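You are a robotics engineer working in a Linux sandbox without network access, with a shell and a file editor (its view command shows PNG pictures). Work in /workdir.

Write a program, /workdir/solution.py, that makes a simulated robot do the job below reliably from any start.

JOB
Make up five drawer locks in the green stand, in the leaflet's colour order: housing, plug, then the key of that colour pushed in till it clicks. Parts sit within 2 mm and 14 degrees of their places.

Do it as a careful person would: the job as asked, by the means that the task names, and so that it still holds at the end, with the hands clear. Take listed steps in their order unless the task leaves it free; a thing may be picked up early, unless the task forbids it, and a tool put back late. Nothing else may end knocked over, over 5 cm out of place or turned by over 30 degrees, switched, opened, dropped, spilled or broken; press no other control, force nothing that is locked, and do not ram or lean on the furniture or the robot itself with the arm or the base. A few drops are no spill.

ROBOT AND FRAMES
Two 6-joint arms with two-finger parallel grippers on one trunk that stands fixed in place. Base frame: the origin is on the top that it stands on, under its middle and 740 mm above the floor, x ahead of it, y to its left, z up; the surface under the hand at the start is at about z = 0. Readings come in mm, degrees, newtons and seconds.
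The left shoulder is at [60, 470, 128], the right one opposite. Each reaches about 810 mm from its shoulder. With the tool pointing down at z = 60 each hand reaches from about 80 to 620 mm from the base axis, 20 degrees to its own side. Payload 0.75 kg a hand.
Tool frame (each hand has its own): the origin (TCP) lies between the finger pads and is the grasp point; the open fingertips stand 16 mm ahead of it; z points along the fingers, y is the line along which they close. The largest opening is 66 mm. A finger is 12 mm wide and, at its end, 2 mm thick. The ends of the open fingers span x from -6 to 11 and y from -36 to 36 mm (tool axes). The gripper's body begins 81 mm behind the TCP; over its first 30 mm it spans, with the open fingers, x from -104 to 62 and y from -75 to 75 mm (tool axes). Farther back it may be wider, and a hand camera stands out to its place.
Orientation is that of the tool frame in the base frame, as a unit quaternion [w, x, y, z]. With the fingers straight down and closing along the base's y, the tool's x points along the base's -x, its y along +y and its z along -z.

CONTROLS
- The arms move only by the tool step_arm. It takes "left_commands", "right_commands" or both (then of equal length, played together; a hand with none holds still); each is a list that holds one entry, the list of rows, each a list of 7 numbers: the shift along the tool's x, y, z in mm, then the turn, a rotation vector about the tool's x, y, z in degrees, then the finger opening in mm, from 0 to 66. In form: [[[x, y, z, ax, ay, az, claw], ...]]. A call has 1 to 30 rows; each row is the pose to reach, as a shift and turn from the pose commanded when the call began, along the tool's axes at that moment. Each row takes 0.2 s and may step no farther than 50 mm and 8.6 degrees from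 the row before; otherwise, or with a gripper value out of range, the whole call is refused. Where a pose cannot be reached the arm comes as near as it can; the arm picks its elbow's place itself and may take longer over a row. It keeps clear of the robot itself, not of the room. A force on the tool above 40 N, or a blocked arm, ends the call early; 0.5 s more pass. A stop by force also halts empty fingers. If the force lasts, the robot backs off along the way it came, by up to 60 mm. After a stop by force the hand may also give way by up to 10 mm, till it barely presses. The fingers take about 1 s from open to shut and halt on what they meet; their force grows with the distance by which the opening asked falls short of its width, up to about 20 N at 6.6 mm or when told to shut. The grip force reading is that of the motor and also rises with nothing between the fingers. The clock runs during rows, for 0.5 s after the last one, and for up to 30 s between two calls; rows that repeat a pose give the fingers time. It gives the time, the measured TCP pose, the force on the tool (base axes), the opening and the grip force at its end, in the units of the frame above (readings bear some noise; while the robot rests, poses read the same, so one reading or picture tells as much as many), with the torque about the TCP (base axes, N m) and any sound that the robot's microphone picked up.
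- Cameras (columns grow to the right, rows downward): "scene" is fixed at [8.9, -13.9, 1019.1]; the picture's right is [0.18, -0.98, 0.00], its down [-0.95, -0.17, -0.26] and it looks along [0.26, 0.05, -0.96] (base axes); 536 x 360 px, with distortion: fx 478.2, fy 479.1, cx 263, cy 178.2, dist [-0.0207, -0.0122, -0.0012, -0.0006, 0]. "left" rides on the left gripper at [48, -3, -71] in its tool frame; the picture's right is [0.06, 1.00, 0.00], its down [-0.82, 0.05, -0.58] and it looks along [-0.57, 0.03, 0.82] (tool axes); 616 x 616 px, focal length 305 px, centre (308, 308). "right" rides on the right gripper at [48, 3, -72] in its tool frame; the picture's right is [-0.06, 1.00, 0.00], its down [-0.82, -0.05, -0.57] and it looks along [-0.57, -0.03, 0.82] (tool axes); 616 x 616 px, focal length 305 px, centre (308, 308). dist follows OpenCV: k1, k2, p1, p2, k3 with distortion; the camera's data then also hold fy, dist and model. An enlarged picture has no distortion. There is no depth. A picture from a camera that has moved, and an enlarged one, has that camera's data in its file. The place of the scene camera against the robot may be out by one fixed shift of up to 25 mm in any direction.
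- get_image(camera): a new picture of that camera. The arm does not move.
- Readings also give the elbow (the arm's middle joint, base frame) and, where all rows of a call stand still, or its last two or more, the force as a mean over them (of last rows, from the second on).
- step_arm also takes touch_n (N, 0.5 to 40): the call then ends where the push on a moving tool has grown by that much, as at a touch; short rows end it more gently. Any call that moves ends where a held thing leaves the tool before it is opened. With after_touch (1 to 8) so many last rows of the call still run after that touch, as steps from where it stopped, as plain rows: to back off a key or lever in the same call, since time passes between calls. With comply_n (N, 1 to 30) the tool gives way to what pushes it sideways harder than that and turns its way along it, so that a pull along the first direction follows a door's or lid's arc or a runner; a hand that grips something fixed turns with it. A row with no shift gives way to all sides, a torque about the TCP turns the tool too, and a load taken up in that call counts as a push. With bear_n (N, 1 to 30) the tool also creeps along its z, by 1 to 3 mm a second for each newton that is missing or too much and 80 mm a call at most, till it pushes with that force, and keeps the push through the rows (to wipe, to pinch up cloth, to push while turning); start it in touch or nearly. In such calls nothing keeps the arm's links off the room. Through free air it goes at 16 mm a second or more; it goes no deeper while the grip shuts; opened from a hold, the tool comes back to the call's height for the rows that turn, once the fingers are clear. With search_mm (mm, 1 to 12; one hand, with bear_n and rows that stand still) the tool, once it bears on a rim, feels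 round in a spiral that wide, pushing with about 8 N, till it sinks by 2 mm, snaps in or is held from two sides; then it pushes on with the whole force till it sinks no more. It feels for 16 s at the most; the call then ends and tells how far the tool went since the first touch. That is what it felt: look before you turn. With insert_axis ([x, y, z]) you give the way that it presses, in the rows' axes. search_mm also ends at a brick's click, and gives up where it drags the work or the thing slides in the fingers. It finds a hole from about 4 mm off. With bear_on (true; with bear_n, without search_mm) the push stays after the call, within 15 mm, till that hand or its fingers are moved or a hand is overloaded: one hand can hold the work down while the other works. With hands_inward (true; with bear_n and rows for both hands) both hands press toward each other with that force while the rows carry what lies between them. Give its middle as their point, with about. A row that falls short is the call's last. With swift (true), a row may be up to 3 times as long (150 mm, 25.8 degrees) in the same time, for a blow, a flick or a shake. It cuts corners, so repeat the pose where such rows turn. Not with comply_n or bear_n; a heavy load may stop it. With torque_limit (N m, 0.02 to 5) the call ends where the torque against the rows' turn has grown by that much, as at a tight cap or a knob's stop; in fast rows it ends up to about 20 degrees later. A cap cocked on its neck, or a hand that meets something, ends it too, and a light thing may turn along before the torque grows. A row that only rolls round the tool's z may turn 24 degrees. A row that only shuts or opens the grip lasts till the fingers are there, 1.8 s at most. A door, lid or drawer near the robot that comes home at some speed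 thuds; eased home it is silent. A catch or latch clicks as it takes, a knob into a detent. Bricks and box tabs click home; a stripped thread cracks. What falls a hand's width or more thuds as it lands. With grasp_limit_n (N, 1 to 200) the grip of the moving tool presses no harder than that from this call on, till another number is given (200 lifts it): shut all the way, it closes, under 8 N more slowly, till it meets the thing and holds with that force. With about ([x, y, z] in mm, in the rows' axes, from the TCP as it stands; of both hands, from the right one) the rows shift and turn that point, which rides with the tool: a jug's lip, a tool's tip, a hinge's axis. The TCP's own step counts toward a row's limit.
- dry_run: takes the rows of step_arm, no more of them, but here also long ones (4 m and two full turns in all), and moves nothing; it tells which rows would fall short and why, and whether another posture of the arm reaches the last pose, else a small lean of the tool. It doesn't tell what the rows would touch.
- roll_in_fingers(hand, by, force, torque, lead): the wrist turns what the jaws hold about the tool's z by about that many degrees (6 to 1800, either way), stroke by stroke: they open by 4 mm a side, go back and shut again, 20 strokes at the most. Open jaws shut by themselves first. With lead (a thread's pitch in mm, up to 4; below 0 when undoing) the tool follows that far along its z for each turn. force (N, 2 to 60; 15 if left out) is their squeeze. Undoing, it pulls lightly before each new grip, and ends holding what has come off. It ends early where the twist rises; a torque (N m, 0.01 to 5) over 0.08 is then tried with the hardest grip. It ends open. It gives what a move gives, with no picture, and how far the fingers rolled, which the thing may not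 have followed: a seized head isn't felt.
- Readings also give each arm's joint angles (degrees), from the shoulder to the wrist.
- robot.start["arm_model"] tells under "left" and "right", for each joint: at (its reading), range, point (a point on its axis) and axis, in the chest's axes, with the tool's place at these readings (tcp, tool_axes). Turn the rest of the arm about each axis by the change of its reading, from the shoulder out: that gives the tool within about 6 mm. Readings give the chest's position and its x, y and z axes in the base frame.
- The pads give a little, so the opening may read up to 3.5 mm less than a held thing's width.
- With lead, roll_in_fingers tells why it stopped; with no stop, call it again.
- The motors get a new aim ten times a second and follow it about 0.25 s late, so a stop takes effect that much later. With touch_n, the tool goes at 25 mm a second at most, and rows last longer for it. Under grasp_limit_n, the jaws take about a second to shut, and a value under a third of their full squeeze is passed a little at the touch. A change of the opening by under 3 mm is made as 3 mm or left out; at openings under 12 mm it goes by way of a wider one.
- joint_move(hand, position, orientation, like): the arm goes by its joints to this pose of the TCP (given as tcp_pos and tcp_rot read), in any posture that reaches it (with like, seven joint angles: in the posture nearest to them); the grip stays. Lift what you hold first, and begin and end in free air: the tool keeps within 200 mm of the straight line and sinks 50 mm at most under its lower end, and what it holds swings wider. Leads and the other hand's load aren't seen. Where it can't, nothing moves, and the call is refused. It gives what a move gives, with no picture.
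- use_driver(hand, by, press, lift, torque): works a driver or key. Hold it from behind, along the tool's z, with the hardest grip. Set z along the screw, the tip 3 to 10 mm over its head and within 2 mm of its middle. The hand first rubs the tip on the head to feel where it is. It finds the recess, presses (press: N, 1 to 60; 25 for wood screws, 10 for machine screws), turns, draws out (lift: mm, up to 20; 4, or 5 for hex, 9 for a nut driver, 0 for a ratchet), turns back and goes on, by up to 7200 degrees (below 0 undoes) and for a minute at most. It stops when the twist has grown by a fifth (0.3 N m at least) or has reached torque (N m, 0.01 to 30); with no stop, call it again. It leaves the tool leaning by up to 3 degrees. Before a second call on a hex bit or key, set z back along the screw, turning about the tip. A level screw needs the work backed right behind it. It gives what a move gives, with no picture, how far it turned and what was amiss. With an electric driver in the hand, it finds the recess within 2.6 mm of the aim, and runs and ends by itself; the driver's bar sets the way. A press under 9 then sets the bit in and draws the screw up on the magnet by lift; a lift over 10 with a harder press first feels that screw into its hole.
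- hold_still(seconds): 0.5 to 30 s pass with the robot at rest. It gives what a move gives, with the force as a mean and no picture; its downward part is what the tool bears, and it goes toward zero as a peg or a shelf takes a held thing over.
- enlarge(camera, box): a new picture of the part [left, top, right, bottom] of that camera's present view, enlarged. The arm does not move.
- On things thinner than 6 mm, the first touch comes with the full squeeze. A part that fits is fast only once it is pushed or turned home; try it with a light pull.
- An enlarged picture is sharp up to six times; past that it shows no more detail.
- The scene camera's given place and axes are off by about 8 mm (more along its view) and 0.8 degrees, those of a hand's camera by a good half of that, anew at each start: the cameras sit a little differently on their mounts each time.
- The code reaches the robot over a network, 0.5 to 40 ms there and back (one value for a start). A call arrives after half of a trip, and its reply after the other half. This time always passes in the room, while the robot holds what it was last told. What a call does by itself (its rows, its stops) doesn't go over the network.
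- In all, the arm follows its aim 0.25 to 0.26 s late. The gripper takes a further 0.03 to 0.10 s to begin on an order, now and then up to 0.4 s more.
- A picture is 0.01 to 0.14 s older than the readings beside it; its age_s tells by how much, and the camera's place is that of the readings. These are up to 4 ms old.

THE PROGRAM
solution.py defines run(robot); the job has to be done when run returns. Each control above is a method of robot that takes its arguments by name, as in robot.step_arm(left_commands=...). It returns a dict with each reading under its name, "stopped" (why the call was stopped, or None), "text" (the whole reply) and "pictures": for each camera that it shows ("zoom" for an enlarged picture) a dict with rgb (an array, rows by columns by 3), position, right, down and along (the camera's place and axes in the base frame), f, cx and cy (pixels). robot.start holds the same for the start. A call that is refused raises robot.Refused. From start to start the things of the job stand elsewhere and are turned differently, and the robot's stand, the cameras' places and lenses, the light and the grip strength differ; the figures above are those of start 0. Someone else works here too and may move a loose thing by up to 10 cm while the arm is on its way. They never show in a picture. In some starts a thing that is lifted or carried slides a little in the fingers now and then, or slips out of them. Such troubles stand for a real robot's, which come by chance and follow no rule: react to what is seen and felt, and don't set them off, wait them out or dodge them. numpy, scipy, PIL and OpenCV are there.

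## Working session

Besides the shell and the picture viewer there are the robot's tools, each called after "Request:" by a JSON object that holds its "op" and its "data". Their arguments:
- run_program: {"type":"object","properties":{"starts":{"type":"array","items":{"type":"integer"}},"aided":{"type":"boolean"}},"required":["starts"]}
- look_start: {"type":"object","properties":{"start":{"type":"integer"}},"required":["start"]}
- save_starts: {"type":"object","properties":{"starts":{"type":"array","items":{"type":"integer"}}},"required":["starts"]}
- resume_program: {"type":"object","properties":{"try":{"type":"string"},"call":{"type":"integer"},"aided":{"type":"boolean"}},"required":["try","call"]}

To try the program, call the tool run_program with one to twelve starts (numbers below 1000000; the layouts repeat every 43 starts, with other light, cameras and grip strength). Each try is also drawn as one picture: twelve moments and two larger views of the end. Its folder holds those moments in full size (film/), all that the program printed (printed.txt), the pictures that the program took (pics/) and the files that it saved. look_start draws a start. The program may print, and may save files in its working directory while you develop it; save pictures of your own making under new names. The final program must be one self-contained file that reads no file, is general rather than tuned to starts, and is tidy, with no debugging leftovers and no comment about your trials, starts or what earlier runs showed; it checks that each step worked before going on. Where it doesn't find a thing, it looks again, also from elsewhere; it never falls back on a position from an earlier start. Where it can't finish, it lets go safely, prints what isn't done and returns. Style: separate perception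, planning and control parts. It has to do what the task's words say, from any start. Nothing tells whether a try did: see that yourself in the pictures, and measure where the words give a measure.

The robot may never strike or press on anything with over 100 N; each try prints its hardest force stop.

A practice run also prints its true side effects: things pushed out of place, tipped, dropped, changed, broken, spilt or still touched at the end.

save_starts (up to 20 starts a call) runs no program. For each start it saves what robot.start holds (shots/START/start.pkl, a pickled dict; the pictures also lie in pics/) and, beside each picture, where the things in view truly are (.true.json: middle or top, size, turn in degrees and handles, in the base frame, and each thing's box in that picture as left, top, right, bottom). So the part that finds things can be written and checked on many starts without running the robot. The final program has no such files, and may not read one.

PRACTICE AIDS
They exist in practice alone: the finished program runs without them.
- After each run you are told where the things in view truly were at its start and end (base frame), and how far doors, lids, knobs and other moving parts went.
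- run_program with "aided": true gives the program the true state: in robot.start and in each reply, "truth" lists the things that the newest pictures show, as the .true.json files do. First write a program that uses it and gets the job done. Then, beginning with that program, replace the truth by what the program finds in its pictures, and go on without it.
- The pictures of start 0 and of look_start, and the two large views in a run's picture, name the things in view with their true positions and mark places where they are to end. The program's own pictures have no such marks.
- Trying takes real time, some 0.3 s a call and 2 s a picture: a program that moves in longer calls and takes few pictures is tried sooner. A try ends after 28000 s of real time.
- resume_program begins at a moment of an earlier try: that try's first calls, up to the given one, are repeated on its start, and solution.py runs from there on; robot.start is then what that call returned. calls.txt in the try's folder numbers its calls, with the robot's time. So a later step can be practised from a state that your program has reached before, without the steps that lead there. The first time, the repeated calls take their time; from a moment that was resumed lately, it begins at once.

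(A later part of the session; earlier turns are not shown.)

```bash
cd /workdir; cat dev/src/20_vision.py dev/src/25_models.py
```

```text
# ---------------------------------------------------------------- perception: pictures and edge fitting


class View:
    """A picture together with its camera."""

    def __init__(self, picture):
        axes = np.array([picture["right"], picture["down"], picture["along"]], float).T
        self.camera = Pose(picture["position"], orthonormal(axes))
        self.focal = np.array([picture["f"], picture.get("fy", picture["f"])], float)
        self.centre = np.array([picture["cx"], picture["cy"]], float)
        self.dist = picture.get("dist")
        self.rgb = np.ascontiguousarray(picture["rgb"])
        self.size = np.array(self.rgb.shape[1::-1])
        self.hidden = np.zeros(self.rgb.shape[:2], np.uint8)
        self.forget()

    def forget(self):
        """Frees the filtered copies of the picture."""
        self._tones, self._fields = {}, {}

    def tone(self, blur=0.7):
        """Logarithm of the smoothed colours, in which contrasts don't depend on the light."""
        blur = round(blur, 1)
        if blur not in self._tones:
            self._tones[blur] = np.log(cv2.GaussianBlur(self.rgb.astype(np.float32), (0, 0), blur) + 20)
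        return self._tones[blur]

    def field(self, spread):
        """For each pixel and each of eight directions, how near (on the scale of spread pixels) such an edge lies."""
        spread = max(1, round(spread))
        if spread not in self._fields:
            shrink = max(1, spread // 3)
            tone = self.tone(max(0.8, 0.5 * shrink))[shrink // 2::shrink, shrink // 2::shrink]
            gx, gy = (cv2.Sobel(tone, cv2.CV_32F, *axis) / 4 for axis in ((1, 0), (0, 1)))
            sizes = np.stack([contrast(gx * np.cos(a) + gy * np.sin(a), 0)[1] for a in np.arange(8) * np.pi / 8], -1)
            best = sizes.max(-1, keepdims=True) + 1e-6
            sizes = (0.5 * best ** 2 / (best ** 2 + 0.06 ** 2) + 0.5 * best / (best + 0.2)) * (sizes / best) ** 8
            disc = cv2.getStructuringElement(cv2.MORPH_ELLIPSE, (2 * round(0.6 * spread / shrink - 0.3) + 1,) * 2)
            near = cv2.GaussianBlur(cv2.dilate(sizes.astype(np.float32), disc), (0, 0), 0.5 * spread / shrink)
            near -= 0.6 * near.mean(-1, keepdims=True) + 0.08
            near[self.hidden[shrink // 2::shrink, shrink // 2::shrink] > 0] = 0
            self._fields[spread] = np.pad(near, ((1, 1), (1, 1), (0, 0))), shrink
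        return self._fields[spread]

    def depth(self, points):
        return (np.asarray(points, float) - self.camera.p) @ self.camera.R[:, 2]

    def scale(self, point):
        """Pixels to the millimetre at a point."""
        return self.focal[0] / max(float(self.depth(point)), 10.0)

    def project(self, points):
        local = (np.asarray(points, float) - self.camera.p) @ self.camera.R
        xy = local[..., :2] / np.maximum(local[..., 2:], 1.0)
        if self.dist is not None:
            k1, k2, p1, p2, k3 = self.dist
            x, y = xy[..., 0], xy[..., 1]
            r = np.minimum(x * x + y * y, 1.5)
            gain = 1 + r * (k1 + r * (k2 + r * k3))
            xy = np.stack([x * gain + 2 * p1 * x * y + p2 * (r + 2 * x * x),
                           y * gain + 2 * p2 * x * y + p1 * (r + 2 * y * y)], -1)
        return xy * self.focal + self.centre

    def ray(self, uv):
        xy = (np.asarray(uv, float) - self.centre) / self.focal
        return np.concatenate([xy, np.ones_like(xy[..., :1])], -1) @ self.camera.R.T

    def on_level(self, uv, z):
        ray = self.ray(uv)
        return self.camera.p + ray * (z - self.camera.p[2]) / np.minimum(ray[..., 2:], -1e-3)

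    def shows(self, uv, margin=3):
        inside = np.all((uv >= margin) & (uv < self.size - margin), -1)
        at = np.clip(uv, 0, self.size - 1).astype(int)
        return inside & (self.hidden[at[..., 1], at[..., 0]] == 0)

    def hide(self, points):
        """Marks the outline of a convex body as not to be looked at."""
        hull = cv2.convexHull(np.clip(self.project(points), -2e4, 2e4).astype(np.int32))
        cv2.fillConvexPoly(self.hidden, hull, 1)


def sample(image, uv):
    """Bilinear samples of an image; uv counts from the picture's corner."""
    uv = np.asarray(uv, np.float32) - 0.5
    flat = uv.reshape(-1, 2)
    count = len(flat)
    flat = np.pad(flat, ((0, -count % 512), (0, 0))).reshape(-1, 512, 2)
    out = cv2.remap(image, flat, None, cv2.INTER_LINEAR, borderMode=cv2.BORDER_REPLICATE)
    return out.reshape(-1, *image.shape[2:])[:count].reshape(*uv.shape[:-1], *image.shape[2:])


def strokes(points, gap, closed=False, dark=0):
    """Edge samples along a polyline, as rows of point, tangent and dark side (1 left, -1 right, 0 either)."""
    points = np.asarray(points, float)
    if closed:
        points = np.vstack([points, points[:1]])
    rows = []
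        n = max(1, int(round(np.linalg.norm(b - a) / gap)))
        at = a + (np.arange(n)[:, None] + 0.5) / n * (b - a)
        rows.append(np.c_[at, np.tile(unit(b - a), (n, 1)), np.full(n, dark)])
    return np.vstack(rows)


def ring(radius, z, count, dark=0):
    """Edge samples of a level circle round the z axis; its inside is on the left."""
    a = (np.arange(count) + 0.5) * 2 * np.pi / count
    c, s, zero = np.cos(a), np.sin(a), np.zeros(count)
    return np.c_[radius * c, radius * s, zero + z, -s, c, zero, zero + dark]


def placed(edges, pose):
    return np.c_[pose(edges[:, :3]), edges[:, 3:6] @ pose.R.T, edges[:, 6]]


def behind(points, eye, low, high, radius=None):
    """Which points a box hides from the eye; with a radius, the box is cut to a drum round the z axis."""
    way = eye - points
    way = np.where(np.abs(way) < 1e-9, 1e-9, way)
    a, b = (np.array(low) + 0.05 - points) / way, (np.array(high) - 0.05 - points) / way
    enter, leave = np.minimum(a, b).max(1), np.maximum(a, b).min(1)
    if radius is not None:
        square = (way[:, :2] ** 2).sum(1)
        nearest = -(points[:, :2] * way[:, :2]).sum(1) / square
        miss = ((points[:, :2] + nearest[:, None] * way[:, :2]) ** 2).sum(1)
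        half = np.sqrt(np.maximum((radius - 0.05) ** 2 - miss, 0) / square)
        enter, leave = np.maximum(enter, nearest - half), np.minimum(leave, nearest + half)
    return (enter < leave) & (leave > 0) & (enter < 1)


def image_edges(view, edges):
    """Where edge samples fall in a view, and the normals that point to their right side."""
    uv = view.project(edges[:, :3])
    along = unit(view.project(edges[:, :3] + 0.1 * edges[:, 3:6]) - uv)
    return uv, np.c_[-along[:, 1], along[:, 0]]


def contrast(change, dark):
    """Strength, 0 to 1, of colour steps; a step with the wrong side dark counts for nothing."""
    size = (change ** 2).mean(-1) + 2 * change.var(-1)
    size = size * (change.sum(-1) * dark >= 0)
    return size / (size + 0.045 ** 2), np.sqrt(size)


def edge_peaks(view, uv, normal, dark, reach):
    """Offsets and strengths of the colour steps on each normal, within reach pixels."""
    step = max(1.0, round(reach / 10))
    half = int(np.ceil(reach / step)) + 2
    offsets = np.arange(-half, half + 1) * step
    at = uv[:, None] + offsets[None, :, None] * normal[:, None]
    along = (normal[:, ::-1] * [1, -1])[:, None] * 1.5 * step
    image = view.tone(0.7 * step)
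    profile = (sample(image, at - along) + sample(image, at) + sample(image, at + along)) / 3
    strength, size = contrast(profile[:, 2:] - profile[:, :-2], dark[:, None])
    before, here, after = size[:, :-2], size[:, 1:-1], size[:, 2:]
    peak = (here > before) & (here >= after)
    fine = 0.5 * (before - after) / np.minimum(before - 2 * here + after, -1e-9)
    return offsets[2:-2] + np.where(peak, fine, 0) * step, peak * strength[:, 1:-1] * (0.8 + 0.2 * here / (here + 0.2))


class Fit:
    """Result of an edge fit: the pose, the share of edges met, and how many were in sight."""

    def __init__(self, pose, score=0.0, count=0, information=None):
        self.pose, self.score, self.count, self.information = pose, score, count, information

    @property
    def evidence(self):
        return (self.score - 0.3) * self.count


def fit_edges(sights, pose, slack, reaches, prior=None):
    """Moves a pose till the edges of its model lie on the colour steps of the pictures.

    sights are pairs of a view and a model, which gives the edges that an eye in the model's frame sees.
    slack is the expected error of the prior pose in mm and degrees, reaches the search widths in mm.
    """
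    prior = pose if prior is None else prior
    stiffness = 1 / np.maximum(np.asarray(slack, float), 1e-3) ** 2
    fit = Fit(pose)
    for reach in reaches:
        found = []
        for view, model in sights:
            edges = placed(model(pose.inv()(view.camera.p)), pose)
            uv, normal = image_edges(view, edges)
            keep = view.shows(uv) & (view.depth(edges[:, :3]) > 15)
            if keep.sum() < 3:
                continue
            edges, uv, normal = edges[keep], uv[keep], normal[keep]
            pixels = max(2.5, reach * view.scale(edges[:, :3].mean(0)))
            gradient = np.stack([((view.project(edges[:, :3] + 0.01 * e) - uv) * normal).sum(1) for e in np.eye(3)], 1)
            jac = 100 * np.c_[gradient, np.radians(np.cross(edges[:, :3] - pose.p, gradient))]
            found.append((jac, *edge_peaks(view, uv, normal, edges[:, 6], pixels), pixels))
        if not found:
            return Fit(pose)
        step, off = np.zeros(6), pose.minus(prior)
        for share in (0.6, 0.45, 0.33, 0.25, 0.25):
            lhs, rhs, met = np.diag(stiffness), -stiffness * off, []
            for jac, offsets, strengths, pixels in found:
                sigma = max(0.8, share * pixels)
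                liking = strengths * np.exp(-0.5 * ((offsets - (jac @ step)[:, None]) / sigma) ** 2)
                best = liking.argmax(1)[:, None]
                liking, target = np.take_along_axis(liking, best, 1)[:, 0], np.take_along_axis(offsets, best, 1)[:, 0]
                weight = liking / sigma ** 2
                lhs, rhs = lhs + jac.T @ (jac * weight[:, None]), rhs + jac.T @ (weight * target)
                met.append(liking)
            step = np.linalg.solve(lhs, rhs)
        met = np.concatenate(met)
        pose = pose.nudged(step)
        fit = Fit(pose, float(met.mean()), len(met), lhs)
    return fit


def slide_scores(view, edges, shifts, blur):
    """How well edges meet the picture's colour steps under each of some shifts in space."""
    uv, normal = image_edges(view, edges)
    at = view.project(edges[None, :, :3] + shifts[:, None])
    image, side = view.tone(blur), normal * blur * 1.4
    strength, size = contrast(sample(image, at + side) - sample(image, at - side), edges[:, 6])
    seen = view.shows(at)
    strength = 0.5 * strength + 0.5 * size / (size + 0.15)
    return ((strength - 0.2) * seen).mean(1)


def match(view, edges, p, R, spread):
    """How well a model's edges meet those of the picture, for many poses given as origins p and axes R."""
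    field, shrink = view.field(spread)
    local = np.float32(view.camera.R.T @ R)
    origin = np.float32((p - view.camera.p) @ view.camera.R)
    scores = []
    for k in range(0, len(p), 1500):
        at = local[k:k + 1500] @ np.float32(edges[:, :3].T) + origin[k:k + 1500, :, None]
        along = local[k:k + 1500] @ np.float32(edges[:, 3:6].T)
        depth = np.maximum(at[:, 2], 1)
        x, y = at[:, 0] / depth, at[:, 1] / depth
        way = np.rint(np.arctan2(along[:, 0] - x * along[:, 2], y * along[:, 2] - along[:, 1]) * (8 / np.pi)).astype(int) % 8
        u, v = (np.clip((c * np.float32(f) + np.float32(centre)) / shrink + 1, 0, limit - 1).astype(int)
                for c, f, centre, limit in zip((x, y), view.focal, view.centre, field.shape[1::-1]))
        scores.append(field[v, u, way].mean(1))
    return np.concatenate(scores)


def hunt(view, edges, p, R, slack, spreads, count=4, crowd=1500):
    """The few best poses of a model, bred from many rough ones with ever smaller changes.

    slack is the first change across the line of sight and along it in mm, and of tilt and turn in degrees;
    spreads are the ever smaller distances in mm over which an edge counts as met.
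    """
    random = np.random.default_rng(0)
    scale = view.scale(np.median(p, 0))
    probe = edges[::max(1, len(edges) // 6), :3]
    for round_, spread in enumerate(spreads):
        order = np.argsort(-match(view, edges, p, R, spread * scale))[:crowd]
        p, R = p[order], R[order]
        marks = view.project(probe @ R.transpose(0, 2, 1) + p[:, None])
        free, kept = np.ones(len(p), bool), []
        last = round_ == len(spreads) - 1
        while free.any() and len(kept) < (count if last else count + 40 // (1 + round_)):
            kept.append(free.argmax())
            free &= np.abs(marks - marks[kept[-1]]).max((1, 2)) > 1.5 * spread * scale
        if last:
            return [Pose(p[k], R[k]) for k in kept]
        parents = np.resize(kept, crowd)
        step = random.normal(size=(crowd, 7)) * np.array(slack)[[0, 0, 0, 1, 2, 2, 3]] * spread / spreads[0]
        step *= random.uniform(0.2, 1, (crowd, 1)) * (np.arange(crowd) >= len(kept))[:, None]
        p = p[parents] + step[:, :3] * [1, 1, 0] + step[:, 3:4] * unit(p[parents] - view.camera.p)
        R = Rotation.from_rotvec(step[:, 4:], degrees=True).as_matrix() @ R[parents]


def spread_out(poses, shifts):
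    """Origins and axes of each pose under each shift."""
    return (np.concatenate([pose.p + shifts for pose in poses]),
            np.concatenate([np.broadcast_to(pose.R, (len(shifts), 3, 3)) for pose in poses]))

# ---------------------------------------------------------------- perception: edge models


def finger_model(width):
    outline = np.array([(11.3, 9.7, 0), (8.6, 1.55, 16), (8.6, -0.1, 16), (-1.15, -0.1, 15.4), (-16.1, 4.15, -25)])
    edges = np.vstack([strokes(finger_points(outline, width, side), 1.0, dark=side) for side in (1, -1)])
    return lambda eye: edges


def flatted_ring(radius, flat, z, count):
    """Edge samples of a circle with two flats at x = +-flat."""
    edges = ring(radius, z, count)
    cut = np.abs(edges[:, 0]) > flat
    edges[cut, 0] = np.sign(edges[cut, 0]) * flat
    edges[cut, 3:6] = np.sign(edges[cut, :1]) * EY
    return edges


def rectangle(x, y, z, gap, dark=0):
    return strokes([(x, -y, z), (x, y, z), (-x, y, z), (-x, -y, z)], gap, closed=True, dark=dark)


def drum(radius, low, high, flat=None):
    return (-(flat or radius), -radius, low), (flat or radius, radius, high), radius


def in_sight(edges, eye, solids):
    return edges[~np.any([behind(edges[:, :3], eye, *solid) for solid in solids], 0)]


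def flanks(radius, low, high, eye, gap, flat=np.inf):
    """The two straight sides of a drum's outline."""
    rim = flatted_ring(radius, flat, 0, 120)[:, :2]
    way = rim - eye[:2]
    bearing = np.arctan2(eye[1] * way[:, 0] - eye[0] * way[:, 1], -way @ eye[:2])
    return np.vstack([strokes([(*rim[k], low), (*rim[k], high)], gap) for k in (bearing.argmin(), bearing.argmax())])


def limb(radius, rounding, eye, count):
    """The outline of a drum's rounded top edge."""
    edges = ring(radius, 0, count)
    out, sight = edges[:, :3] / radius, eye - edges[:, :3]
    slope = np.arctan(-(out * sight).sum(1) / np.where(np.abs(sight[:, 2]) < 1e-3, 1e-3, sight[:, 2]))[:, None]
    edges[:, :3] += rounding * ((np.cos(slope) - 1) * out + (np.sin(slope) - 1) * EZ)
    return edges[slope[:, 0] > 0]


def stand_model(gap=3.0, empty=range(5)):
    """Edges of the stand and of its empty holes."""
    x, y, inner = STAND_HALF_LENGTH, STAND_HALF_WIDTH, STAND_HALF_LENGTH - STAND_LEG
    foot, floor = STAND_FOOT - STAND_TOP, -STAND_TOP
    parts = [strokes([(-x, -y, 0), (x, -y, 0), (x, y, 0), (-x, y, 0)], gap, closed=True)]
    for s in (1, -1):
        parts.append(strokes([(-inner, s * y, floor), (-inner, s * y, -STAND_PLATE), (inner, s * y, -STAND_PLATE),
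                              (inner, s * y, floor)], 1.3 * gap))
        parts.append(strokes([(s * x, -y, 0), (s * x, -y, foot), (s * STAND_FOOT_END, -y, foot),
                              (s * STAND_FOOT_END, y, foot), (s * x, y, foot), (s * x, y, 0)], gap))
    for hole in HOLE_X[list(empty)]:
        parts.append(placed(flatted_ring(HOLE_RADIUS, HOLE_FLAT, 0, int(np.clip(72 / gap, 12, 64))), Pose((hole, 0, 0))))
    edges = np.vstack(parts)

    def model(eye):
        return in_sight(edges, eye, STAND_BOXES)

    return model


def notched_bore(z, gap, dark):
    arc = np.linspace(-1, 1, 15) * np.arccos(NOTCH_HALF_WIDTH / BORE_RADIUS)
    half = np.vstack([BORE_RADIUS * np.c_[np.cos(arc), np.sin(arc)], [(NOTCH_HALF_WIDTH, NOTCH_END), (-NOTCH_HALF_WIDTH, NOTCH_END)]])
    return strokes(np.c_[np.vstack([half, -half]), np.full(2 * len(half), z)], gap, closed=True, dark=dark)


def housing_model(gap=1.0, seated=False, dark=0):
    top, count = FLANGE_RADIUS - FLANGE_CHAMFER, int(48 / gap)
    solids = [drum(top, -FLANGE_CHAMFER, 0), drum(FLANGE_RADIUS, -FLANGE_THICK, -FLANGE_CHAMFER)]
    parts = [notched_bore(0, 0.7 * gap, dark), ring(FLANGE_RADIUS, -FLANGE_CHAMFER, count), ring(FLANGE_RADIUS, -FLANGE_THICK, count),
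             ring(top, 0, count // 2)]
    neck, end = 1.7 - HOUSING_LENGTH, HOUSING_RADIUS - 0.85
    if not seated:
        solids += [drum(HOUSING_RADIUS - 0.45, neck, -FLANGE_THICK, HOUSING_FLAT), drum(end, -HOUSING_LENGTH, neck, HOUSING_FLAT)]
        parts += [notched_bore(-HOUSING_LENGTH, gap, -dark), flatted_ring(HOUSING_RADIUS, HOUSING_FLAT, neck, count // 2),
                  flatted_ring(end, HOUSING_FLAT, -HOUSING_LENGTH, count)]
        y = np.sqrt((HOUSING_RADIUS - 0.4) ** 2 - HOUSING_FLAT ** 2)
        parts += [strokes([(sx * HOUSING_FLAT, sy * y, neck), (sx * HOUSING_FLAT, sy * y, -FLANGE_THICK)], 2.5 * gap)
                  for sx in (1, -1) for sy in (1, -1)]
    edges = np.vstack(parts)

    def model(eye):
        sides = [] if seated else [flanks(HOUSING_RADIUS - 0.2, neck, -FLANGE_THICK, eye, 1.3 * gap, HOUSING_FLAT)]
        return in_sight(np.vstack([edges, *sides]), eye, solids)

    return model


def plug_model(gap=1.0, seated=False):
    count = int(48 / gap)
    solids = [drum(CAP_RADIUS - 0.3, -CAP_THICK, -CAP_ROUNDING)]
    parts = [rectangle(*KEYWAY_MOUTH, 0, 0.8 * gap), ring(CAP_RADIUS, -CAP_THICK, count)]
    if not seated:
        step = PLUG_BODY_END + 2.2
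        solids += [drum(PLUG_RADIUS, -PLUG_BODY_END, -CAP_THICK), drum(3.8, -step, -PLUG_BODY_END)]
        parts += [ring(PLUG_RADIUS, -PLUG_BODY_END, count // 2), ring(3.8, -step, count // 4), rectangle(2.5, 2.5, -PLUG_LENGTH, 1.5 * gap)]
        x, root = WAFER_HALF_WIDTH, np.sqrt(PLUG_RADIUS ** 2 - WAFER_HALF_WIDTH ** 2) + 0.05
        for k, z in enumerate(WAFER_Z):
            s = (-1) ** k
            solids.append(((-x, min(0, s * WAFER_END), z - WAFER_HALF_THICK), (x, max(0, s * WAFER_END), z + WAFER_HALF_THICK)))
            for face in (z - WAFER_HALF_THICK, z + WAFER_HALF_THICK):
                parts.append(strokes([(x, s * root, face), (x, s * WAFER_END, face), (-x, s * WAFER_END, face), (-x, s * root, face)], 2.2 * gap))
    edges, slot = np.vstack(parts), rectangle(*KEYWAY, -KEYWAY_CHAMFER, 0.7 * gap, dark=1)

    def model(eye):
        at_mouth = slot[:, :2] + (eye[:2] - slot[:, :2]) * KEYWAY_CHAMFER / max(eye[2], 1e-3)
        sides = [] if seated else [flanks(PLUG_RADIUS, -PLUG_BODY_END, -CAP_THICK, eye, 1.3 * gap)]
        return np.vstack([slot[np.all(np.abs(at_mouth) < KEYWAY_MOUTH, 1)], limb(CAP_RADIUS, CAP_ROUNDING, eye, count),
                          in_sight(np.vstack([edges, *sides]), eye, solids)])

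    return model



def outline(corners, rounding, eye, gap):
    """The outline of a convex body: the hull of its corners, thickened by the rounding."""
    sight = unit(corners.mean(0) - eye)
    across = np.linalg.svd(sight[None])[2][1:]
    angles = np.arange(16) * np.pi / 8
    points = (corners[:, None] + rounding * np.c_[np.cos(angles), np.sin(angles)] @ across).reshape(-1, 3)
    flat = (points - eye) @ across.T / ((points - eye) @ sight)[:, None]
    hull = points[cv2.convexHull(np.float32(1000 * flat), returnPoints=False)[:, 0]]
    sides = np.roll(hull, -1, 0) - hull
    ends = np.cumsum(np.linalg.norm(sides, axis=1))
    at = np.arange(gap / 2, ends[-1], gap)
    k = np.searchsorted(ends, at)
    return np.c_[hull[k] + sides[k] - (ends[k] - at)[:, None] * unit(sides[k]), unit(sides[k]), 0 * at]


def key_model(gap=1.0, seated=False):
    angles, inner = np.radians([0, 30, 60, 90]), BOW_CORNER - BOW_ROUNDING
    half = np.vstack([[BOW_HALF_WIDTH - BOW_CORNER, -BOW_CORNER] + inner * np.c_[np.cos(angles), np.sin(angles)],
                      [(BOW_HALF_WIDTH - BOW_ROUNDING, -BOW_SIDE_END), (BOW_NECK, BOW_ROUNDING - BOW_END)]])
    corners = np.array([(sx * (BOW_HALF_THICK - BOW_ROUNDING), sy * y, z) for y, z in half for sx in (1, -1) for sy in (1, -1)])
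    solids = [((-BOW_HALF_THICK, -y, -z), (BOW_HALF_THICK, y, 0)) for y, z in ((BOW_HALF_WIDTH, BOW_SIDE_END), (BOW_NECK + 1, BOW_END))]
    y, top, bottom = RING_SLOT

    def model(eye):
        parts = [outline(corners, BOW_ROUNDING, eye, 0.6 * gap)]
        if abs(eye[0]) > 0.15 * np.linalg.norm(eye):
            x = np.sign(eye[0]) * BOW_HALF_THICK
            parts.append(strokes([(x, y, -top), (x, -y, -top), (x, -y, -bottom), (x, y, -bottom)], gap, closed=True))
        if not seated:
            blade = np.array([(np.sign(eye[0]) * BLADE_HALF_THICK, *corner) for corner in BLADE] + [(0, 0.1, -KEY_LENGTH)])
            parts += [in_sight(strokes(blade * [1, side, 1], 0.8 * gap), eye, solids) for side in (1, -1)]
        return np.vstack(parts)

    return model


def board_model(height, gap=4.0):
    x, y = BOARD_HALF_LENGTH, BOARD_HALF_WIDTH
    parts = [rectangle(x, y, 0, gap), rectangle(x, y, -height, gap)]
    parts += [strokes([(sx * x, sy * y, 0), (sx * x, sy * y, -height)], gap) for sx in (1, -1) for sy in (1, -1)]
    if height == BOARD_HEIGHTS[1]:
        parts += [placed(rectangle(*POCKET, 0, gap), Pose((k * POCKET_PITCH, 0, 0))) for k in range(-2, 3)]
    edges = np.vstack(parts)
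    return lambda eye: in_sight(edges, eye, [((-x, -y, -height), (x, y, 0))])


def leaflet_model(gap=6.0):
    sheet = placed(rectangle(LEAFLET_HALF_WIDTH, LEAFLET_HEIGHT / 2, 0, gap, dark=-1), Pose(EY * LEAFLET_HEIGHT / 2))
    edges = np.vstack([sheet, placed(rectangle(*LEAFLET_BAR_HALF, 0, gap / 3, dark=1), LEAFLET_BAR)])
    return lambda eye: edges


def bench_model(locks, gap=1.5):
    """Edges of the stand with all that is home in it."""
    stand = stand_model(gap, [lock.index for lock in locks if not lock.parts])
    seated = [(kind.model(0.6 * gap, seated=True), lock.parts[kind], kind is list(lock.parts)[-1]) for lock in locks for kind in lock.parts]

    def model(eye):
        parts = [stand(eye)]
        for part, pose, topmost in seated:
            edges = part(pose.inv()(eye))
            parts.append(placed(edges if topmost else edges[np.hypot(*edges[:, :2].T) > FLANGE_RADIUS - 1], pose))
        return np.vstack(parts)

    return model
```

```bash
cd /workdir; cat dev/src/27_kinds.py dev/src/30_calib.py
```

```text
# ---------------------------------------------------------------- perception: kinds of parts and the state of the table


class Kind:
    """What is known of one kind of part.

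    rests are its poses on a level support at the origin, by name; drums fill it, as radius, top and bottom;
    width is what the fingers hold, pads are the depths under its top at which they may hold it;
    seat is the height of its top over the stand when it is home, and entry how far it then reaches into what takes it.
    """

    def __init__(self, name, model, drums, width, pads, rests, seat, entry):
        self.name, self.model, self.drums, self.width, self.pads = name, model, drums, width, pads
        self.rests, self.seat, self.entry = rests, seat, entry
        self.length = -drums[-1][2]
        self.middle = -EZ * self.length / 2

    def hull(self, margin=0.0):
        if self is KEY:
            return np.array([(x * (BOW_HALF_THICK + margin), y * (r + margin), z) for x in (1, -1) for y in (1, -1)
                             for r, top, bottom in self.drums for z in (top + margin, bottom - margin)])
        return np.vstack([ring(r + margin, z, 16)[:, :3] for r, top, bottom in self.drums for z in (top + margin, bottom - margin)])

    def solids(self, pose):
        return [block(pose, (-BOW_HALF_THICK, -r, bottom), (BOW_HALF_THICK, r, top)) if self is KEY else
                Solid(pose * Pose((0, 0, (top + bottom) / 2)), (0, 0, (top - bottom) / 2), r) for r, top, bottom in self.drums]


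def lying(length, height, slope, roll):
    """A part on its side, with its middle at that height and its top toward +x."""
    return Pose((0, 0, height), about(EY, 90.0 - slope) @ about(EZ, roll)) * Pose((0, 0, length / 2))


HOUSING = Kind("housing", housing_model, [(FLANGE_RADIUS, 0, -FLANGE_THICK), (HOUSING_RADIUS, -FLANGE_THICK, -HOUSING_LENGTH)],
               2 * FLANGE_RADIUS, (1.7, 12.0, 19.0),
               {"standing": [Pose((0, 0, HOUSING_LENGTH))], "inverted": [Pose(R=DOWN)],
                "lying": [lying(HOUSING_LENGTH, 10.0, 8, 0), lying(HOUSING_LENGTH, 10.5, 5, 60), lying(HOUSING_LENGTH, 10.5, 5, 120)]},
               FLANGE_THICK, HOUSING_LENGTH - FLANGE_THICK)
PLUG = Kind("plug", plug_model, [(CAP_RADIUS, 0, -PLUG_BODY_END), (3.8, -PLUG_BODY_END, -PLUG_LENGTH)],
            2 * CAP_RADIUS, (1.7, 14.0, 24.0),
            {"standing": [upright(0, 0, PLUG_LENGTH, yaw) for yaw in (0, 180)], "inverted": [Pose(R=DOWN)],
             "lying": [lying(PLUG_LENGTH, 6.7 + 0.7 * (roll % 180 > 0), 3 * (roll % 180 == 0), roll) for roll in (0, 90, 180, 270)]},
            HOUSING.seat + CAP_THICK, PLUG_LENGTH - CAP_THICK)
KEY = Kind("key", key_model, [(BOW_HALF_WIDTH, 0, -BOW_END), (BLADE[2][0], -BOW_END, -KEY_LENGTH)],
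           2 * BOW_HALF_WIDTH, (10.0,),
           {"standing": [Pose((0, 0, KEY_HOLDER_TOP))], "lying": [lying(KEY_LENGTH, BOW_HALF_THICK, 0, 0)]},
           PLUG.seat + KEY_SHOULDER, KEY_LENGTH - KEY_SHOULDER)
KINDS = (HOUSING, PLUG, KEY)


class Part:
    def __init__(self, kind, pose, colour=None):
        self.kind, self.pose, self.colour = kind, pose, colour
        self.failures = 0

    @property
    def middle(self):
        return self.pose(self.kind.middle)

    @property
    def standing(self):
        return slant(self.pose.R[:, 2]) < 30


class Lock:
    """One of the stand's five places; parts holds the poses, in the stand's frame, of what is home there."""

    def __init__(self, index, colour):
        self.index, self.colour, self.parts = index, colour, {}

    def seat(self, kind):
        """Where a part of this kind belongs, in the stand's frame."""
        if kind is HOUSING:
            return Pose((HOLE_X[self.index], 0, kind.seat))
        under = self.parts[KINDS[KINDS.index(kind) - 1]]
        return upright(*under.p[:2], kind.seat, under.yaw)


class World:
    """Where the things on the table are."""

    def __init__(self, bases):
        self.stand, self.leaflet = None, None
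        self.boards, self.parts, self.locks = [], [], []
        self.robot = [Solid(Pose((0, 0, 400)), (0, 0, 400), 25), Solid(Pose((0, 0, 15)), (0, 0, 15), 58)]
        for x, y, _ in bases:
            self.robot += [Solid(Pose((x, y, 10)), (0, 0, 10), 103), Solid(Pose((x, y, 60)), (0, 0, 60), 58)]

    def furniture(self):
        if self.leaflet is None:
            solids = [block(upright(360, -70, 0, -90) * LEAFLET_LEAN, (-330, 0, -200), (330, LEAFLET_HEIGHT, 0))]
        else:
            solids = [block(self.leaflet, (-LEAFLET_HALF_WIDTH, -3, -170), (LEAFLET_HALF_WIDTH, LEAFLET_HEIGHT, 0))]
        return self.robot + solids

    def supports(self):
        """The stand and the boards, filled down to the table."""
        solids = [block(board, (-BOARD_HALF_LENGTH, -BOARD_HALF_WIDTH, -board.p[2]), (BOARD_HALF_LENGTH, BOARD_HALF_WIDTH, 0))
                  for board in self.boards]
        if self.stand is not None:
            solids += [block(self.stand, (-x, -STAND_HALF_WIDTH, -STAND_TOP), (x, STAND_HALF_WIDTH, top))
                       for x, top in ((STAND_HALF_LENGTH, 0), (STAND_FOOT_END, STAND_FOOT + 3 - STAND_TOP))]
        return solids

    def seated(self):
        return [Part(kind, self.stand * pose, lock.colour) for lock in self.locks for kind, pose in lock.parts.items()]

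    def solids(self, without=None):
        parts = [part for part in self.parts + self.seated() if part is not without]
        return self.furniture() + self.supports() + [solid for part in parts for solid in part.kind.solids(part.pose)]

    def floors(self, point, margin):
        """Heights of the supports within a margin of a point, seen from above; the table unless they cover it well."""
        gaps = [(solid.corners[:, 2].max(), Solid(solid.pose, [*solid.half[:2], 1e3]).distance(point[None])[0]) for solid in self.supports()]
        heights = [height for height, gap in gaps if gap < margin]
        return heights if any(gap < -margin for _, gap in gaps) else heights + [0.0]

# ---------------------------------------------------------------- perception: calibration


def find_eye(views, widths):
    """The hand camera's true place in the tool frame, from pictures of the fingers, or None."""
    sights = [(view, finger_model(width)) for view, width in zip(views, widths)]
    steps = np.arange(-14, 14.1, 1.75)
    shifts = np.stack(np.meshgrid(steps, steps, steps), -1).reshape(-1, 3)
    scores = sum(slide_scores(view, model(None)[::3], shifts, 1.2 * view.scale(16 * EZ)) for view, model in sights)
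    fit = fit_edges(sights, Pose(shifts[scores.argmax()]), [4, 4, 4, 0.3, 0.3, 0.3], [3, 2, 1.5, 1, 0.6, 0.4], Pose())
    return fit.pose.inv() * views[0].camera if fit.score > 0.6 else None


def search_stand(view, guess, span):
    """Looks for the empty stand within span mm of a guess, with a camera whose own pose is still rough."""
    sight = unit(guess.p - view.camera.p)
    rough = [guess.nudged(np.r_[farther * sight, 0, 0, yaw]) for farther in (-22, 0, 22) for yaw in (-8, -4, 0, 4, 8)]
    edges = stand_model(7.0)(guess.inv()(view.camera.p))
    poses = hunt(view, edges, *spread_out(rough, square_grid(span, 6.0)), [5, 14, 6, 2.5], [6, 6, 5, 4, 4, 3, 2], crowd=3000)
    fits = [fit_edges([(view, stand_model())], pose, [15, 15, 15, 4, 4, 4], [5, 4, 3, 2, 1.5, 1]) for pose in poses]
    return max(fits, key=lambda fit: fit.evidence)


class Sighting:
    """The stand as one picture shows it: its pose in the camera's frame, and the weight of that."""

    def __init__(self, arm, view, fit):
        self.arm, self.q, self.view = arm, arm.q.copy(), view
        self.take(fit)

    def take(self, fit):
        lever = np.eye(6)
        lever[:3, 3:] = np.radians(np.cross(np.eye(3), fit.pose.p - self.view.camera.p)).T
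        noise = 9 * np.linalg.inv(fit.information) + lever @ np.diag([0.4] * 3 + [0.1] * 3) ** 2 @ lever.T
        self.seen, self.weight, self.score = self.view.camera.inv() * fit.pose, np.linalg.inv(noise), fit.score


class Calibration:
    """The stand's place and the errors of the joint readings, from all sightings of the stand so far."""

    def __init__(self, arms):
        self.arms = arms
        self.sightings = []
        self.state = np.zeros(3 + 9 * len(arms))
        self.spread = np.r_[1e3, 1e3, 1e2, np.tile([2.0, 1.5, 1.5, 2.5, 2.0, 2.5, 0.3, 0.3, 0.3], len(arms))]

    @property
    def stand(self):
        return upright(self.state[0], self.state[1], STAND_TOP, self.state[2])

    def add(self, arm, view, fit):
        if not self.sightings:
            self.state[:3] = *fit.pose.p[:2], fit.pose.yaw
        self.sightings.append(Sighting(arm, view, fit))
        for doubt in (1e5, 1e3, 60, 60):
            self.improve(doubt)

    def revise(self):
        """Fits the pictures again, beginning at the stand's place as all of them together tell it."""
        for sighting in self.sightings:
            arm, view = sighting.arm, sighting.view
            view.camera = arm.chain.pose(sighting.q + arm.offset) * arm.eye.pose
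            sighting.take(fit_edges([(view, stand_model())], self.stand, [3, 3, 3, 1, 1, 1], [3, 2, 1.5, 1, 0.7]))
            view.forget()
        for _ in range(3):
            self.improve(60)

    def improve(self, doubt):
        """One least-squares step; sightings whose squared error is well over doubt count for little."""
        lhs, rhs = np.diag(self.spread ** -2.0), -self.state / self.spread ** 2
        for sighting in self.sightings:
            arm, first = sighting.arm, 3 + 9 * self.arms.index(sighting.arm)
            tool, axes, points = arm.chain.links(sighting.q + self.state[first:first + 6])
            stand = tool * arm.eye.twisted(self.state[first + 6:first + 9]) * sighting.seen
            axes, points = np.vstack([axes, tool.R.T]), np.vstack([points, np.tile(tool(FINGERTIP), (3, 1))])
            jac = np.zeros((6, len(self.state)))
            jac[[0, 1, 5], [0, 1, 2]] = -1
            jac[:, first:first + 9] = np.vstack([np.radians(np.cross(axes, stand.p - points)).T, axes.T])
            error = stand.minus(self.stand)
            trusted = sighting.weight / (1 + error @ sighting.weight @ error / doubt)
            lhs, rhs = lhs + jac.T @ trusted @ jac, rhs - jac.T @ trusted @ error
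        self.state = self.state + np.linalg.solve(lhs, rhs)
        for k, arm in enumerate(self.arms):
            arm.offset, arm.eye.twist = np.split(self.state[3 + 9 * k:12 + 9 * k], [6])


class Eye:
    """A hand camera's place in the tool frame: as the robot gives it, and as it was measured."""

    def __init__(self, given):
        self.given = self.measured = given
        self.twist = np.zeros(3)

    def twisted(self, twist):
        return Pose(FINGERTIP, turn(twist)) * self.measured.shifted(-FINGERTIP)

    @property
    def pose(self):
        return self.twisted(self.twist)
```

```bash
cd /workdir; cat dev/src/35_find.py dev/src/40_kin.py
```

```text
# ---------------------------------------------------------------- perception: finding things

HUES = {"red": 0.0, "yellow": 46.0, "green": 135.0, "blue": 213.0}


def colour_misfits(rgb):
    """How far a colour is from each of COLOURS; under 1 is a match."""
    hue, saturation, _ = cv2.cvtColor(np.float32([[rgb]]), cv2.COLOR_RGB2HSV)[0, 0]
    return np.array([saturation / 0.3 if name == "white" else
                     max(abs(wrap(hue - HUES[name])) / (40 if name in ("green", "blue") else 20), 0.3 / max(saturation, 0.01))
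                     for name in COLOURS])


def colour_of(view, kind, pose):
    """The colour of a plug's cap or a key's bow, or None if it has none of the five."""
    eye = pose.inv()(view.camera.p)
    if kind is PLUG:
        out = ring(1.0, 0, 36)[:, :3]
        points = np.vstack([6.0 * out, CAP_RADIUS * out - 2.4 * EZ])
        normals = np.vstack([0 * out + EZ, out])
    else:
        y, z = (a.ravel() for a in np.meshgrid(np.linspace(-7, 7, 6), np.linspace(-9, -17, 6)))
        points = np.vstack([np.c_[0 * y + np.sign(eye[0]) * BOW_HALF_THICK, y, z], np.c_[0 * y, y, 0 * y]])
        normals = np.repeat([np.sign(eye[0]) * EX, EZ], len(y), 0)
    uv = view.project(pose(points))
    seen = view.shows(uv) & (normals @ unit(eye) > 0.25)
    if seen.sum() < 5:
        return None
    colours = sample(view.rgb, uv[seen]).astype(float)
    strong = colours[np.argsort(np.ptp(colours, axis=1))[len(colours) // 2:]]
    misfits = colour_misfits(np.median(strong, 0))
    return COLOURS[misfits.argmin()] if misfits.min() < 1 else None


def find_leaflet(view):
    """The leaflet's pose, or None."""
    rough = [upright(490, -70, 0, yaw) * LEAFLET_LEAN for yaw in np.arange(-106, -73, 2.5)]
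    shifts = level_grid(np.arange(-150, 151, 8.0), np.arange(-200, 201, 8.0))
    poses = hunt(view, leaflet_model(10.0)(None), *spread_out(rough, shifts), [6, 6, 0.7, 1.5], [9, 7, 5, 3])
    fit = max((fit_edges([(view, leaflet_model())], pose, [10, 10, 3, 1, 1, 3], [8, 6, 4, 3, 2]) for pose in poses), key=lambda fit: fit.evidence)
    return fit.pose if fit.score > 0.5 and fit.count > 80 else None


def read_leaflet(view, leaflet):
    """The colours from hole 1 to hole 5, as the leaflet draws them from above; None if they aren't clear."""
    edges = rectangle(*LEAFLET_BAR_HALF, 0, 2.0, dark=1)
    bar = fit_edges([(view, lambda eye: edges)], leaflet * LEAFLET_BAR, [8, 8, 8, 1, 1, 1], [10, 7, 5, 3, 2, 1])
    misfits = []
    for x in LEAFLET_SCALE * HOLE_X:
        uv = view.project(bar.pose(square_grid(1.8, 0.6) + x * EX))
        if not view.shows(uv).all():
            return None
        misfits.append(colour_misfits(sample(view.rgb, uv).mean(0)))
    holes, colours = linear_sum_assignment(misfits)
    return [COLOURS[k] for k in colours] if bar.score > 0.6 and np.array(misfits)[holes, colours].max() < 1.5 else None


def find_boards(views):
    """The wooden boards: found by their colour in a map of the table, then fitted by their edges."""
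    xs, ys = np.arange(-60, 620, 3.0), np.arange(-620, 640, 3.0)
    cells = level_grid(xs, ys) + 20 * EZ
    warmth, weight = np.zeros(len(cells)), np.zeros(len(cells))
    for view in views:
        uv = view.project(cells)
        seen = view.shows(uv) & (view.depth(cells) > 50)
        tone = np.log(sample(view.rgb, uv[seen]) + 20.0) if seen.any() else np.zeros((0, 3))
        steep = unit(view.camera.p - cells[seen])[:, 2] ** 6
        warmth[seen] += steep * (tone[:, 0] - tone[:, 2])
        weight[seen] += steep
    seen = weight > 0
    warmth[seen] /= weight[seen]
    wood = np.float32(seen * (np.clip((warmth - np.median(warmth[seen]) - 0.08) / 0.2, 0, 1) - 0.35)).reshape(len(ys), len(xs))
    yaws, kernel, scores = np.arange(0, 180, 3.0), square_grid(114, 3.0), []
    for yaw in yaws:
        x, y, _ = np.abs(kernel @ about(EZ, yaw)).T
        out = np.maximum(x - BOARD_HALF_LENGTH, y - BOARD_HALF_WIDTH).reshape(77, 77)
        scores.append(cv2.filter2D(wood, -1, np.float32(1.0 * (out < 0) - 0.7 * ((out > 0) & (out < 12))) / (out < 0).sum()).ravel())
    best, which, boards = np.max(scores, 0), np.argmax(scores, 0), []
    while len(boards) < len(BOARD_HEIGHTS) and best.max() > 0.3:
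        k = best.argmax()
        near = [view for view in views if view.shows(view.project(cells[k] + np.outer([-80, 0, 80], about(EZ, yaws[which[k]])[:, 0]))).any()]
        fits = [fit_edges([(view, board_model(height)) for view in near], upright(*cells[k, :2], height, yaws[which[k]]),
                          [8, 8, 0.7, 0.2, 0.2, 3], [10, 8, 6, 4, 3, 2, 1.5]) for height in BOARD_HEIGHTS]
        height, fit = max(zip(BOARD_HEIGHTS, fits), key=lambda pair: pair[1].evidence)
        note(board=(best.max(), [round(f.evidence) for f in fits], round(fit.score, 2)))  #DBG
        if fit.score > 0.35:
            boards.append(upright(*fit.pose.p[:2], height, fit.pose.yaw))
        best[block(upright(*cells[k], yaws[which[k]]), (-150, -38, -50), (150, 38, 50)).distance(cells) < 0] = 0
        for view in near:
            view.forget()
    return boards


def busy_spots(view, world):
    """Pixels round which edges run every way and aren't those of the stand or a board: likely parts, with their strength."""
    scale = view.scale(view.on_level(view.size / 2, 15))
    gx, gy = (cv2.Sobel(view.tone(1.0), cv2.CV_32F, *axis) / 4 for axis in ((1, 0), (0, 1)))
    xx, xy, yy = ((a * b).mean(-1) for a, b in ((gx, gx), (gx, gy), (gy, gy)))
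    known = view.hidden.copy()
    for pose, model in [(world.stand, stand_model(1.0))] + [(board, board_model(board.p[2], 1.0)) for board in world.boards]:
        uv = view.project(pose(model(pose.inv()(view.camera.p))[:, :3]))
        u, v = uv[view.shows(uv, 0)].astype(int).T
        known[v, u] = 1
    known = cv2.dilate(known, cv2.getStructuringElement(cv2.MORPH_ELLIPSE, (2 * int(2.0 * scale) + 1,) * 2))
    size = xx + yy
    weight = (known == 0) * size / (size ** 2 + 0.07 ** 4)
    xx, xy, yy = (cv2.GaussianBlur(np.float32(weight * a), (0, 0), 7 * scale) for a in (xx, xy, yy))
    busy = (xx + yy) / 2 - np.hypot((xx - yy) / 2, xy)
    peaks = (busy == cv2.dilate(busy, np.ones((2 * int(8 * scale) + 1,) * 2, np.uint8))) & (busy > 0.06)
    return [(busy[v, u], np.array([u, v]) + 0.5) for v, u in zip(*np.nonzero(peaks))]


def identify(view, uv, world, kinds=KINDS, span=12.0):
    """The part that a view shows near a pixel, and how well it fits; None if there is none."""
    shifts, rough = square_grid(span, 2.0), []
    for kind in kinds:
        mark = np.array([0, 0, -11.0]) if kind is KEY else kind.middle
        for name, rests in kind.rests.items():
            in_holder = kind is KEY and name == "standing"
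            height = rests[0](mark)[2]
            coarse = kind.model(2.0, seated=in_holder)
            for floor in [0.0] if in_holder else world.floors(view.on_level(uv, height + 10), 14):
                centre, found = view.on_level(uv, floor + height), []
                for yaw in np.arange(0, 360 if name == "lying" else 180, 15.0):
                    base = upright(*centre[:2], floor, yaw) * Pose(-rests[0](mark) * [1, 1, 0])
                    pose = base * rests[0]
                    edges = coarse(pose.inv()(view.camera.p))
                    scores = match(view, edges, *spread_out([pose], shifts), 1.5 * view.scale(centre))
                    found.append((scores.max() * len(edges), base.shifted(shifts[scores.argmax()])))
                for _, base in sorted(found, key=lambda pair: -pair[0])[:3 if name == "lying" else 2]:
                    fit = fit_edges([(view, coarse)], base * rests[0], [3, 3, 1, 2, 2, 8], [2.5, 1.7, 1.2])
                    rough.append((fit.evidence, kind, in_holder, [fit.pose * rests[0].inv() * rest for rest in rests]))
    options = []
    for _, kind, in_holder, poses in sorted(rough, key=lambda entry: -entry[0])[:5]:
        model = kind.model(1.0, seated=in_holder)
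        fit = max((fit_edges([(view, model)], pose, [2, 2, 1.5, 2, 2, 5], [1.5, 1.2, 1, 0.8, 0.6]) for pose in poses), key=lambda fit: fit.evidence)
        colour = None if kind is HOUSING else colour_of(view, kind, fit.pose)
        if kind is HOUSING or colour:
            options.append((Part(kind, fit.pose, colour), fit))
    return max(options, key=lambda option: option[1].evidence, default=None)


def find_parts(views, world):
    """The loose parts in some views, each with its fit."""
    spots, found = [], []
    for view in views:
        for strength, uv in busy_spots(view, world):
            point = view.on_level(uv, 20)
            off_table = min(solid.distance(point[None])[0] for solid in world.furniture()) < 0 or not -40 < point[0] < 620 or abs(point[1]) > 640
            if not off_table:
                whole = view.shows(uv + 17 * view.scale(point) * ring(1, 0, 12)[:, :2]).mean()
                spots.append((strength * whole ** 3 * unit(view.camera.p - point)[2], view, uv))
        view.forget()
    for _, view, uv in sorted(spots, key=lambda spot: -spot[0]):
        if any(covers(view, part, uv) for part in world.seated() + [part for part, _ in found]):
            continue
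        result = identify(view, uv, world)
        view.forget()
        note(spot=(_, view.on_level(uv, 20), result and (result[0].kind.name, result[0].colour, result[0].middle, result[1].score, result[1].count)))  #DBG
        if result and result[1].score > 0.46 and result[1].evidence > 20:
            rivals = [pair for pair in found if np.linalg.norm(pair[0].middle - result[0].middle) < 13]
            if all(result[1].evidence > fit.evidence for _, fit in rivals):
                found = [pair for pair in found if pair not in rivals] + [result]
    return found


def covers(view, part, uv):
    """Whether a part's outline in a view takes in a pixel."""
    hull = cv2.convexHull(np.float32(view.project(part.pose(part.kind.hull(3.0)))))
    return cv2.pointPolygonTest(hull, tuple(map(float, uv)), False) >= 0


def locate(view, kind, guess, slack, seated=False):
    """Fits a part that lies within some slack of a guess: mm across the line of sight and along it, degrees of tilt and turn."""
    across, along, tilt, spin = slack
    model, coarse = kind.model(seated=seated), kind.model(2.0, seated=seated)
    random = np.random.default_rng(0)
    steps = random.normal(size=(2500, 3)) * across + random.normal(size=(2500, 1)) * along * unit(guess.p - view.camera.p)
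    turns = guess.R @ turn(random.normal(size=(2500, 3)) * [tilt, tilt, spin])
    starts = hunt(view, coarse(guess.inv()(view.camera.p)), guess.p + steps, turns, [0.8, along / 2, tilt / 2, spin / 2], [1.2, 0.9, 0.6], 3, 800)
    loose = np.r_[[max(across, along)] * 3, tilt, tilt, spin]
    fits = [fit_edges([(view, model)], start, loose, [1, 0.7, 0.5, 0.35, 0.3], guess) for start in starts]
    fits.append(fit_edges([(view, model)], guess, loose, [2.5, 2, 1.5, 1, 0.7, 0.5, 0.35, 0.3]))
    return max(fits, key=lambda fit: fit.evidence)


# ---------------------------------------------------------------- planning: kinematics and clearance

JOINTS = [0, 1, 3, 4, 5, 6]


class Chain:
    """Kinematics of one arm, from the model that the robot gives of itself."""

    def __init__(self, start, side):
        model = start["arm_model"][side]
        chest = Pose(start["chest position"], orthonormal(np.array(start["chest axes"]).T))
        self.rest = np.array(model["at"])[JOINTS]
        self.low, self.high = np.array(model["range"])[JOINTS].T
        self.points = chest(np.array(model["point"])[JOINTS])
        self.axes = unit(np.array(model["axis"])[JOINTS] @ chest.R.T)
        self.tool = chest * Pose(model["tcp"], orthonormal(np.array(model["tool_axes"]).T))

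    def links(self, q):
        """The tool's pose, the joints' axes and a point on each of them."""
        R, t, axes, points = np.eye(3), np.zeros(3), [], []
        for j in range(6):
            axes.append(R @ self.axes[j] + 0 * q[..., :1])
            points.append(R @ self.points[j] + t + 0 * q[..., :1])
            R = R @ about(self.axes[j], q[..., j] - self.rest[j])
            t = points[j] - R @ self.points[j]
        return Pose(t, R) * self.tool, np.stack(axes, -2), np.stack(points, -2)

    def pose(self, q):
        return self.links(q)[0]

    def jacobian(self, q):
        tool, axes, points = self.links(q)
        return tool, np.vstack([np.radians(np.cross(axes, tool.p - points)).T, axes.T])

    def solve(self, goal, seed):
        """The joint angles next to a seed that give a pose, or None."""
        q = np.array(seed, float)
        for _ in range(30):
            tool, jac = self.jacobian(q)
            step = np.linalg.solve(jac.T @ jac + 1e-4 * np.eye(6), jac.T @ goal.minus(tool))
            q += step * min(1.0, 25.0 / max(np.abs(step).max(), 1e-9))
            if np.abs(step).max() < 2e-3:
                return q
        return None

    def reach(self, goals):
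        """Joint angles for poses in the arm's usual posture; NaN for a pose that is out of reach."""
        axes, (_, shoulder, elbow, _, wrist, _) = self.axes, self.points
        upper, fore = elbow - shoulder, wrist - elbow
        aim = goals(self.tool.inv()(wrist)) - shoulder
        cosine = ((aim ** 2).sum(-1) - upper @ upper - fore @ fore) / (2 * np.linalg.norm(upper) * np.linalg.norm(fore))

        def bend(axis, a, b, cosine):
            now = angle_about(axis, a, b)
            return np.sign(now) * np.degrees(np.arccos(np.clip(cosine, -1, 1))) - now

        d0, d2 = angle_about(axes[0], wrist - shoulder, aim), bend(axes[2], upper, fore, cosine)
        d1 = angle_about(axes[1], upper + about(axes[2], d2) @ fore, apply(about(axes[0], -d0), aim))
        rest = flipped(about(axes[0], d0) @ about(axes[1], d1) @ about(axes[2], d2)) @ goals.R @ self.tool.R.T
        d4 = bend(axes[4], axes[3], axes[5], rest @ axes[5] @ axes[3])
        d3 = angle_about(axes[3], about(axes[4], d4) @ axes[5], rest @ axes[5])
        d5 = angle_about(axes[5], axes[4], flipped(about(axes[3], d3) @ about(axes[4], d4)) @ rest @ axes[4])
        q = wrap(self.rest + np.stack([d0, d1, d2, d3, d4, d5], -1))
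        good = (np.abs(cosine) < 1) & np.all((q > self.low + 4) & (q < self.high - 4), -1)
        return np.where(good[..., None], q, np.nan)

    def strain(self, q):
        """A cost for postures near a straight or folded elbow, a straight wrist or a joint's end."""
        shortfalls = [(q[..., 2], 50, 14), (-q[..., 2], -145, -168), (q[..., 4], 35, 14), (-np.abs(q[..., 3]), -70, -130),
                      (np.minimum(q - self.low, self.high - q).min(-1), 16, 5)]
        cost = 0.02 * np.abs(q[..., 5])
        for value, easy, worst in shortfalls:
            share = np.maximum((easy - value) / (easy - worst), 0)
            cost = cost + np.where(share < 1, 40 * share ** 2, np.inf)
        return np.nan_to_num(cost, nan=np.inf, posinf=np.inf)


def clearance(centres, radii, solids, limit):
    """For each row of spheres, the least gap to any solid, up to a limit."""
    gaps = np.full(centres.shape[:2], float(limit))
    x, y, z = np.ascontiguousarray(np.moveaxis(centres, -1, 0), np.float32)
    for solid in solids:
        low, high, margin = solid.corners.min(0), solid.corners.max(0), np.float32(radii + limit)
        near = (z < high[2] + margin) & (x > low[0] - margin) & (x < high[0] + margin) & (y > low[1] - margin) & (y < high[1] + margin)
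        rows, columns = np.nonzero(near)
        gaps[rows, columns] = np.minimum(gaps[rows, columns], solid.distance(centres[rows, columns]) - radii[columns])
    return gaps.min(1)


def arm_clearance(chain, q, spheres, solids, limit, table=0.0):
    """The least gap between the forearm or some spheres on the tool and the solids or the table, for each posture."""
    gaps = []
    for first in range(0, len(q), 1000):
        tool, _, points = chain.links(q[first:first + 1000])
        forearm = points[:, 4:5] + np.linspace(0.15, 0.9, 6)[:, None] * (points[:, 2:3] - points[:, 4:5])
        centres, radii = np.concatenate([tool(spheres[:, :3]), forearm], 1), np.r_[spheres[:, 3], [40] * 6]
        gaps.append(np.minimum(clearance(centres, radii, solids, limit), (centres[..., 2] - radii).min(1) - table))
    return np.concatenate(gaps) if gaps else np.zeros(0)
```

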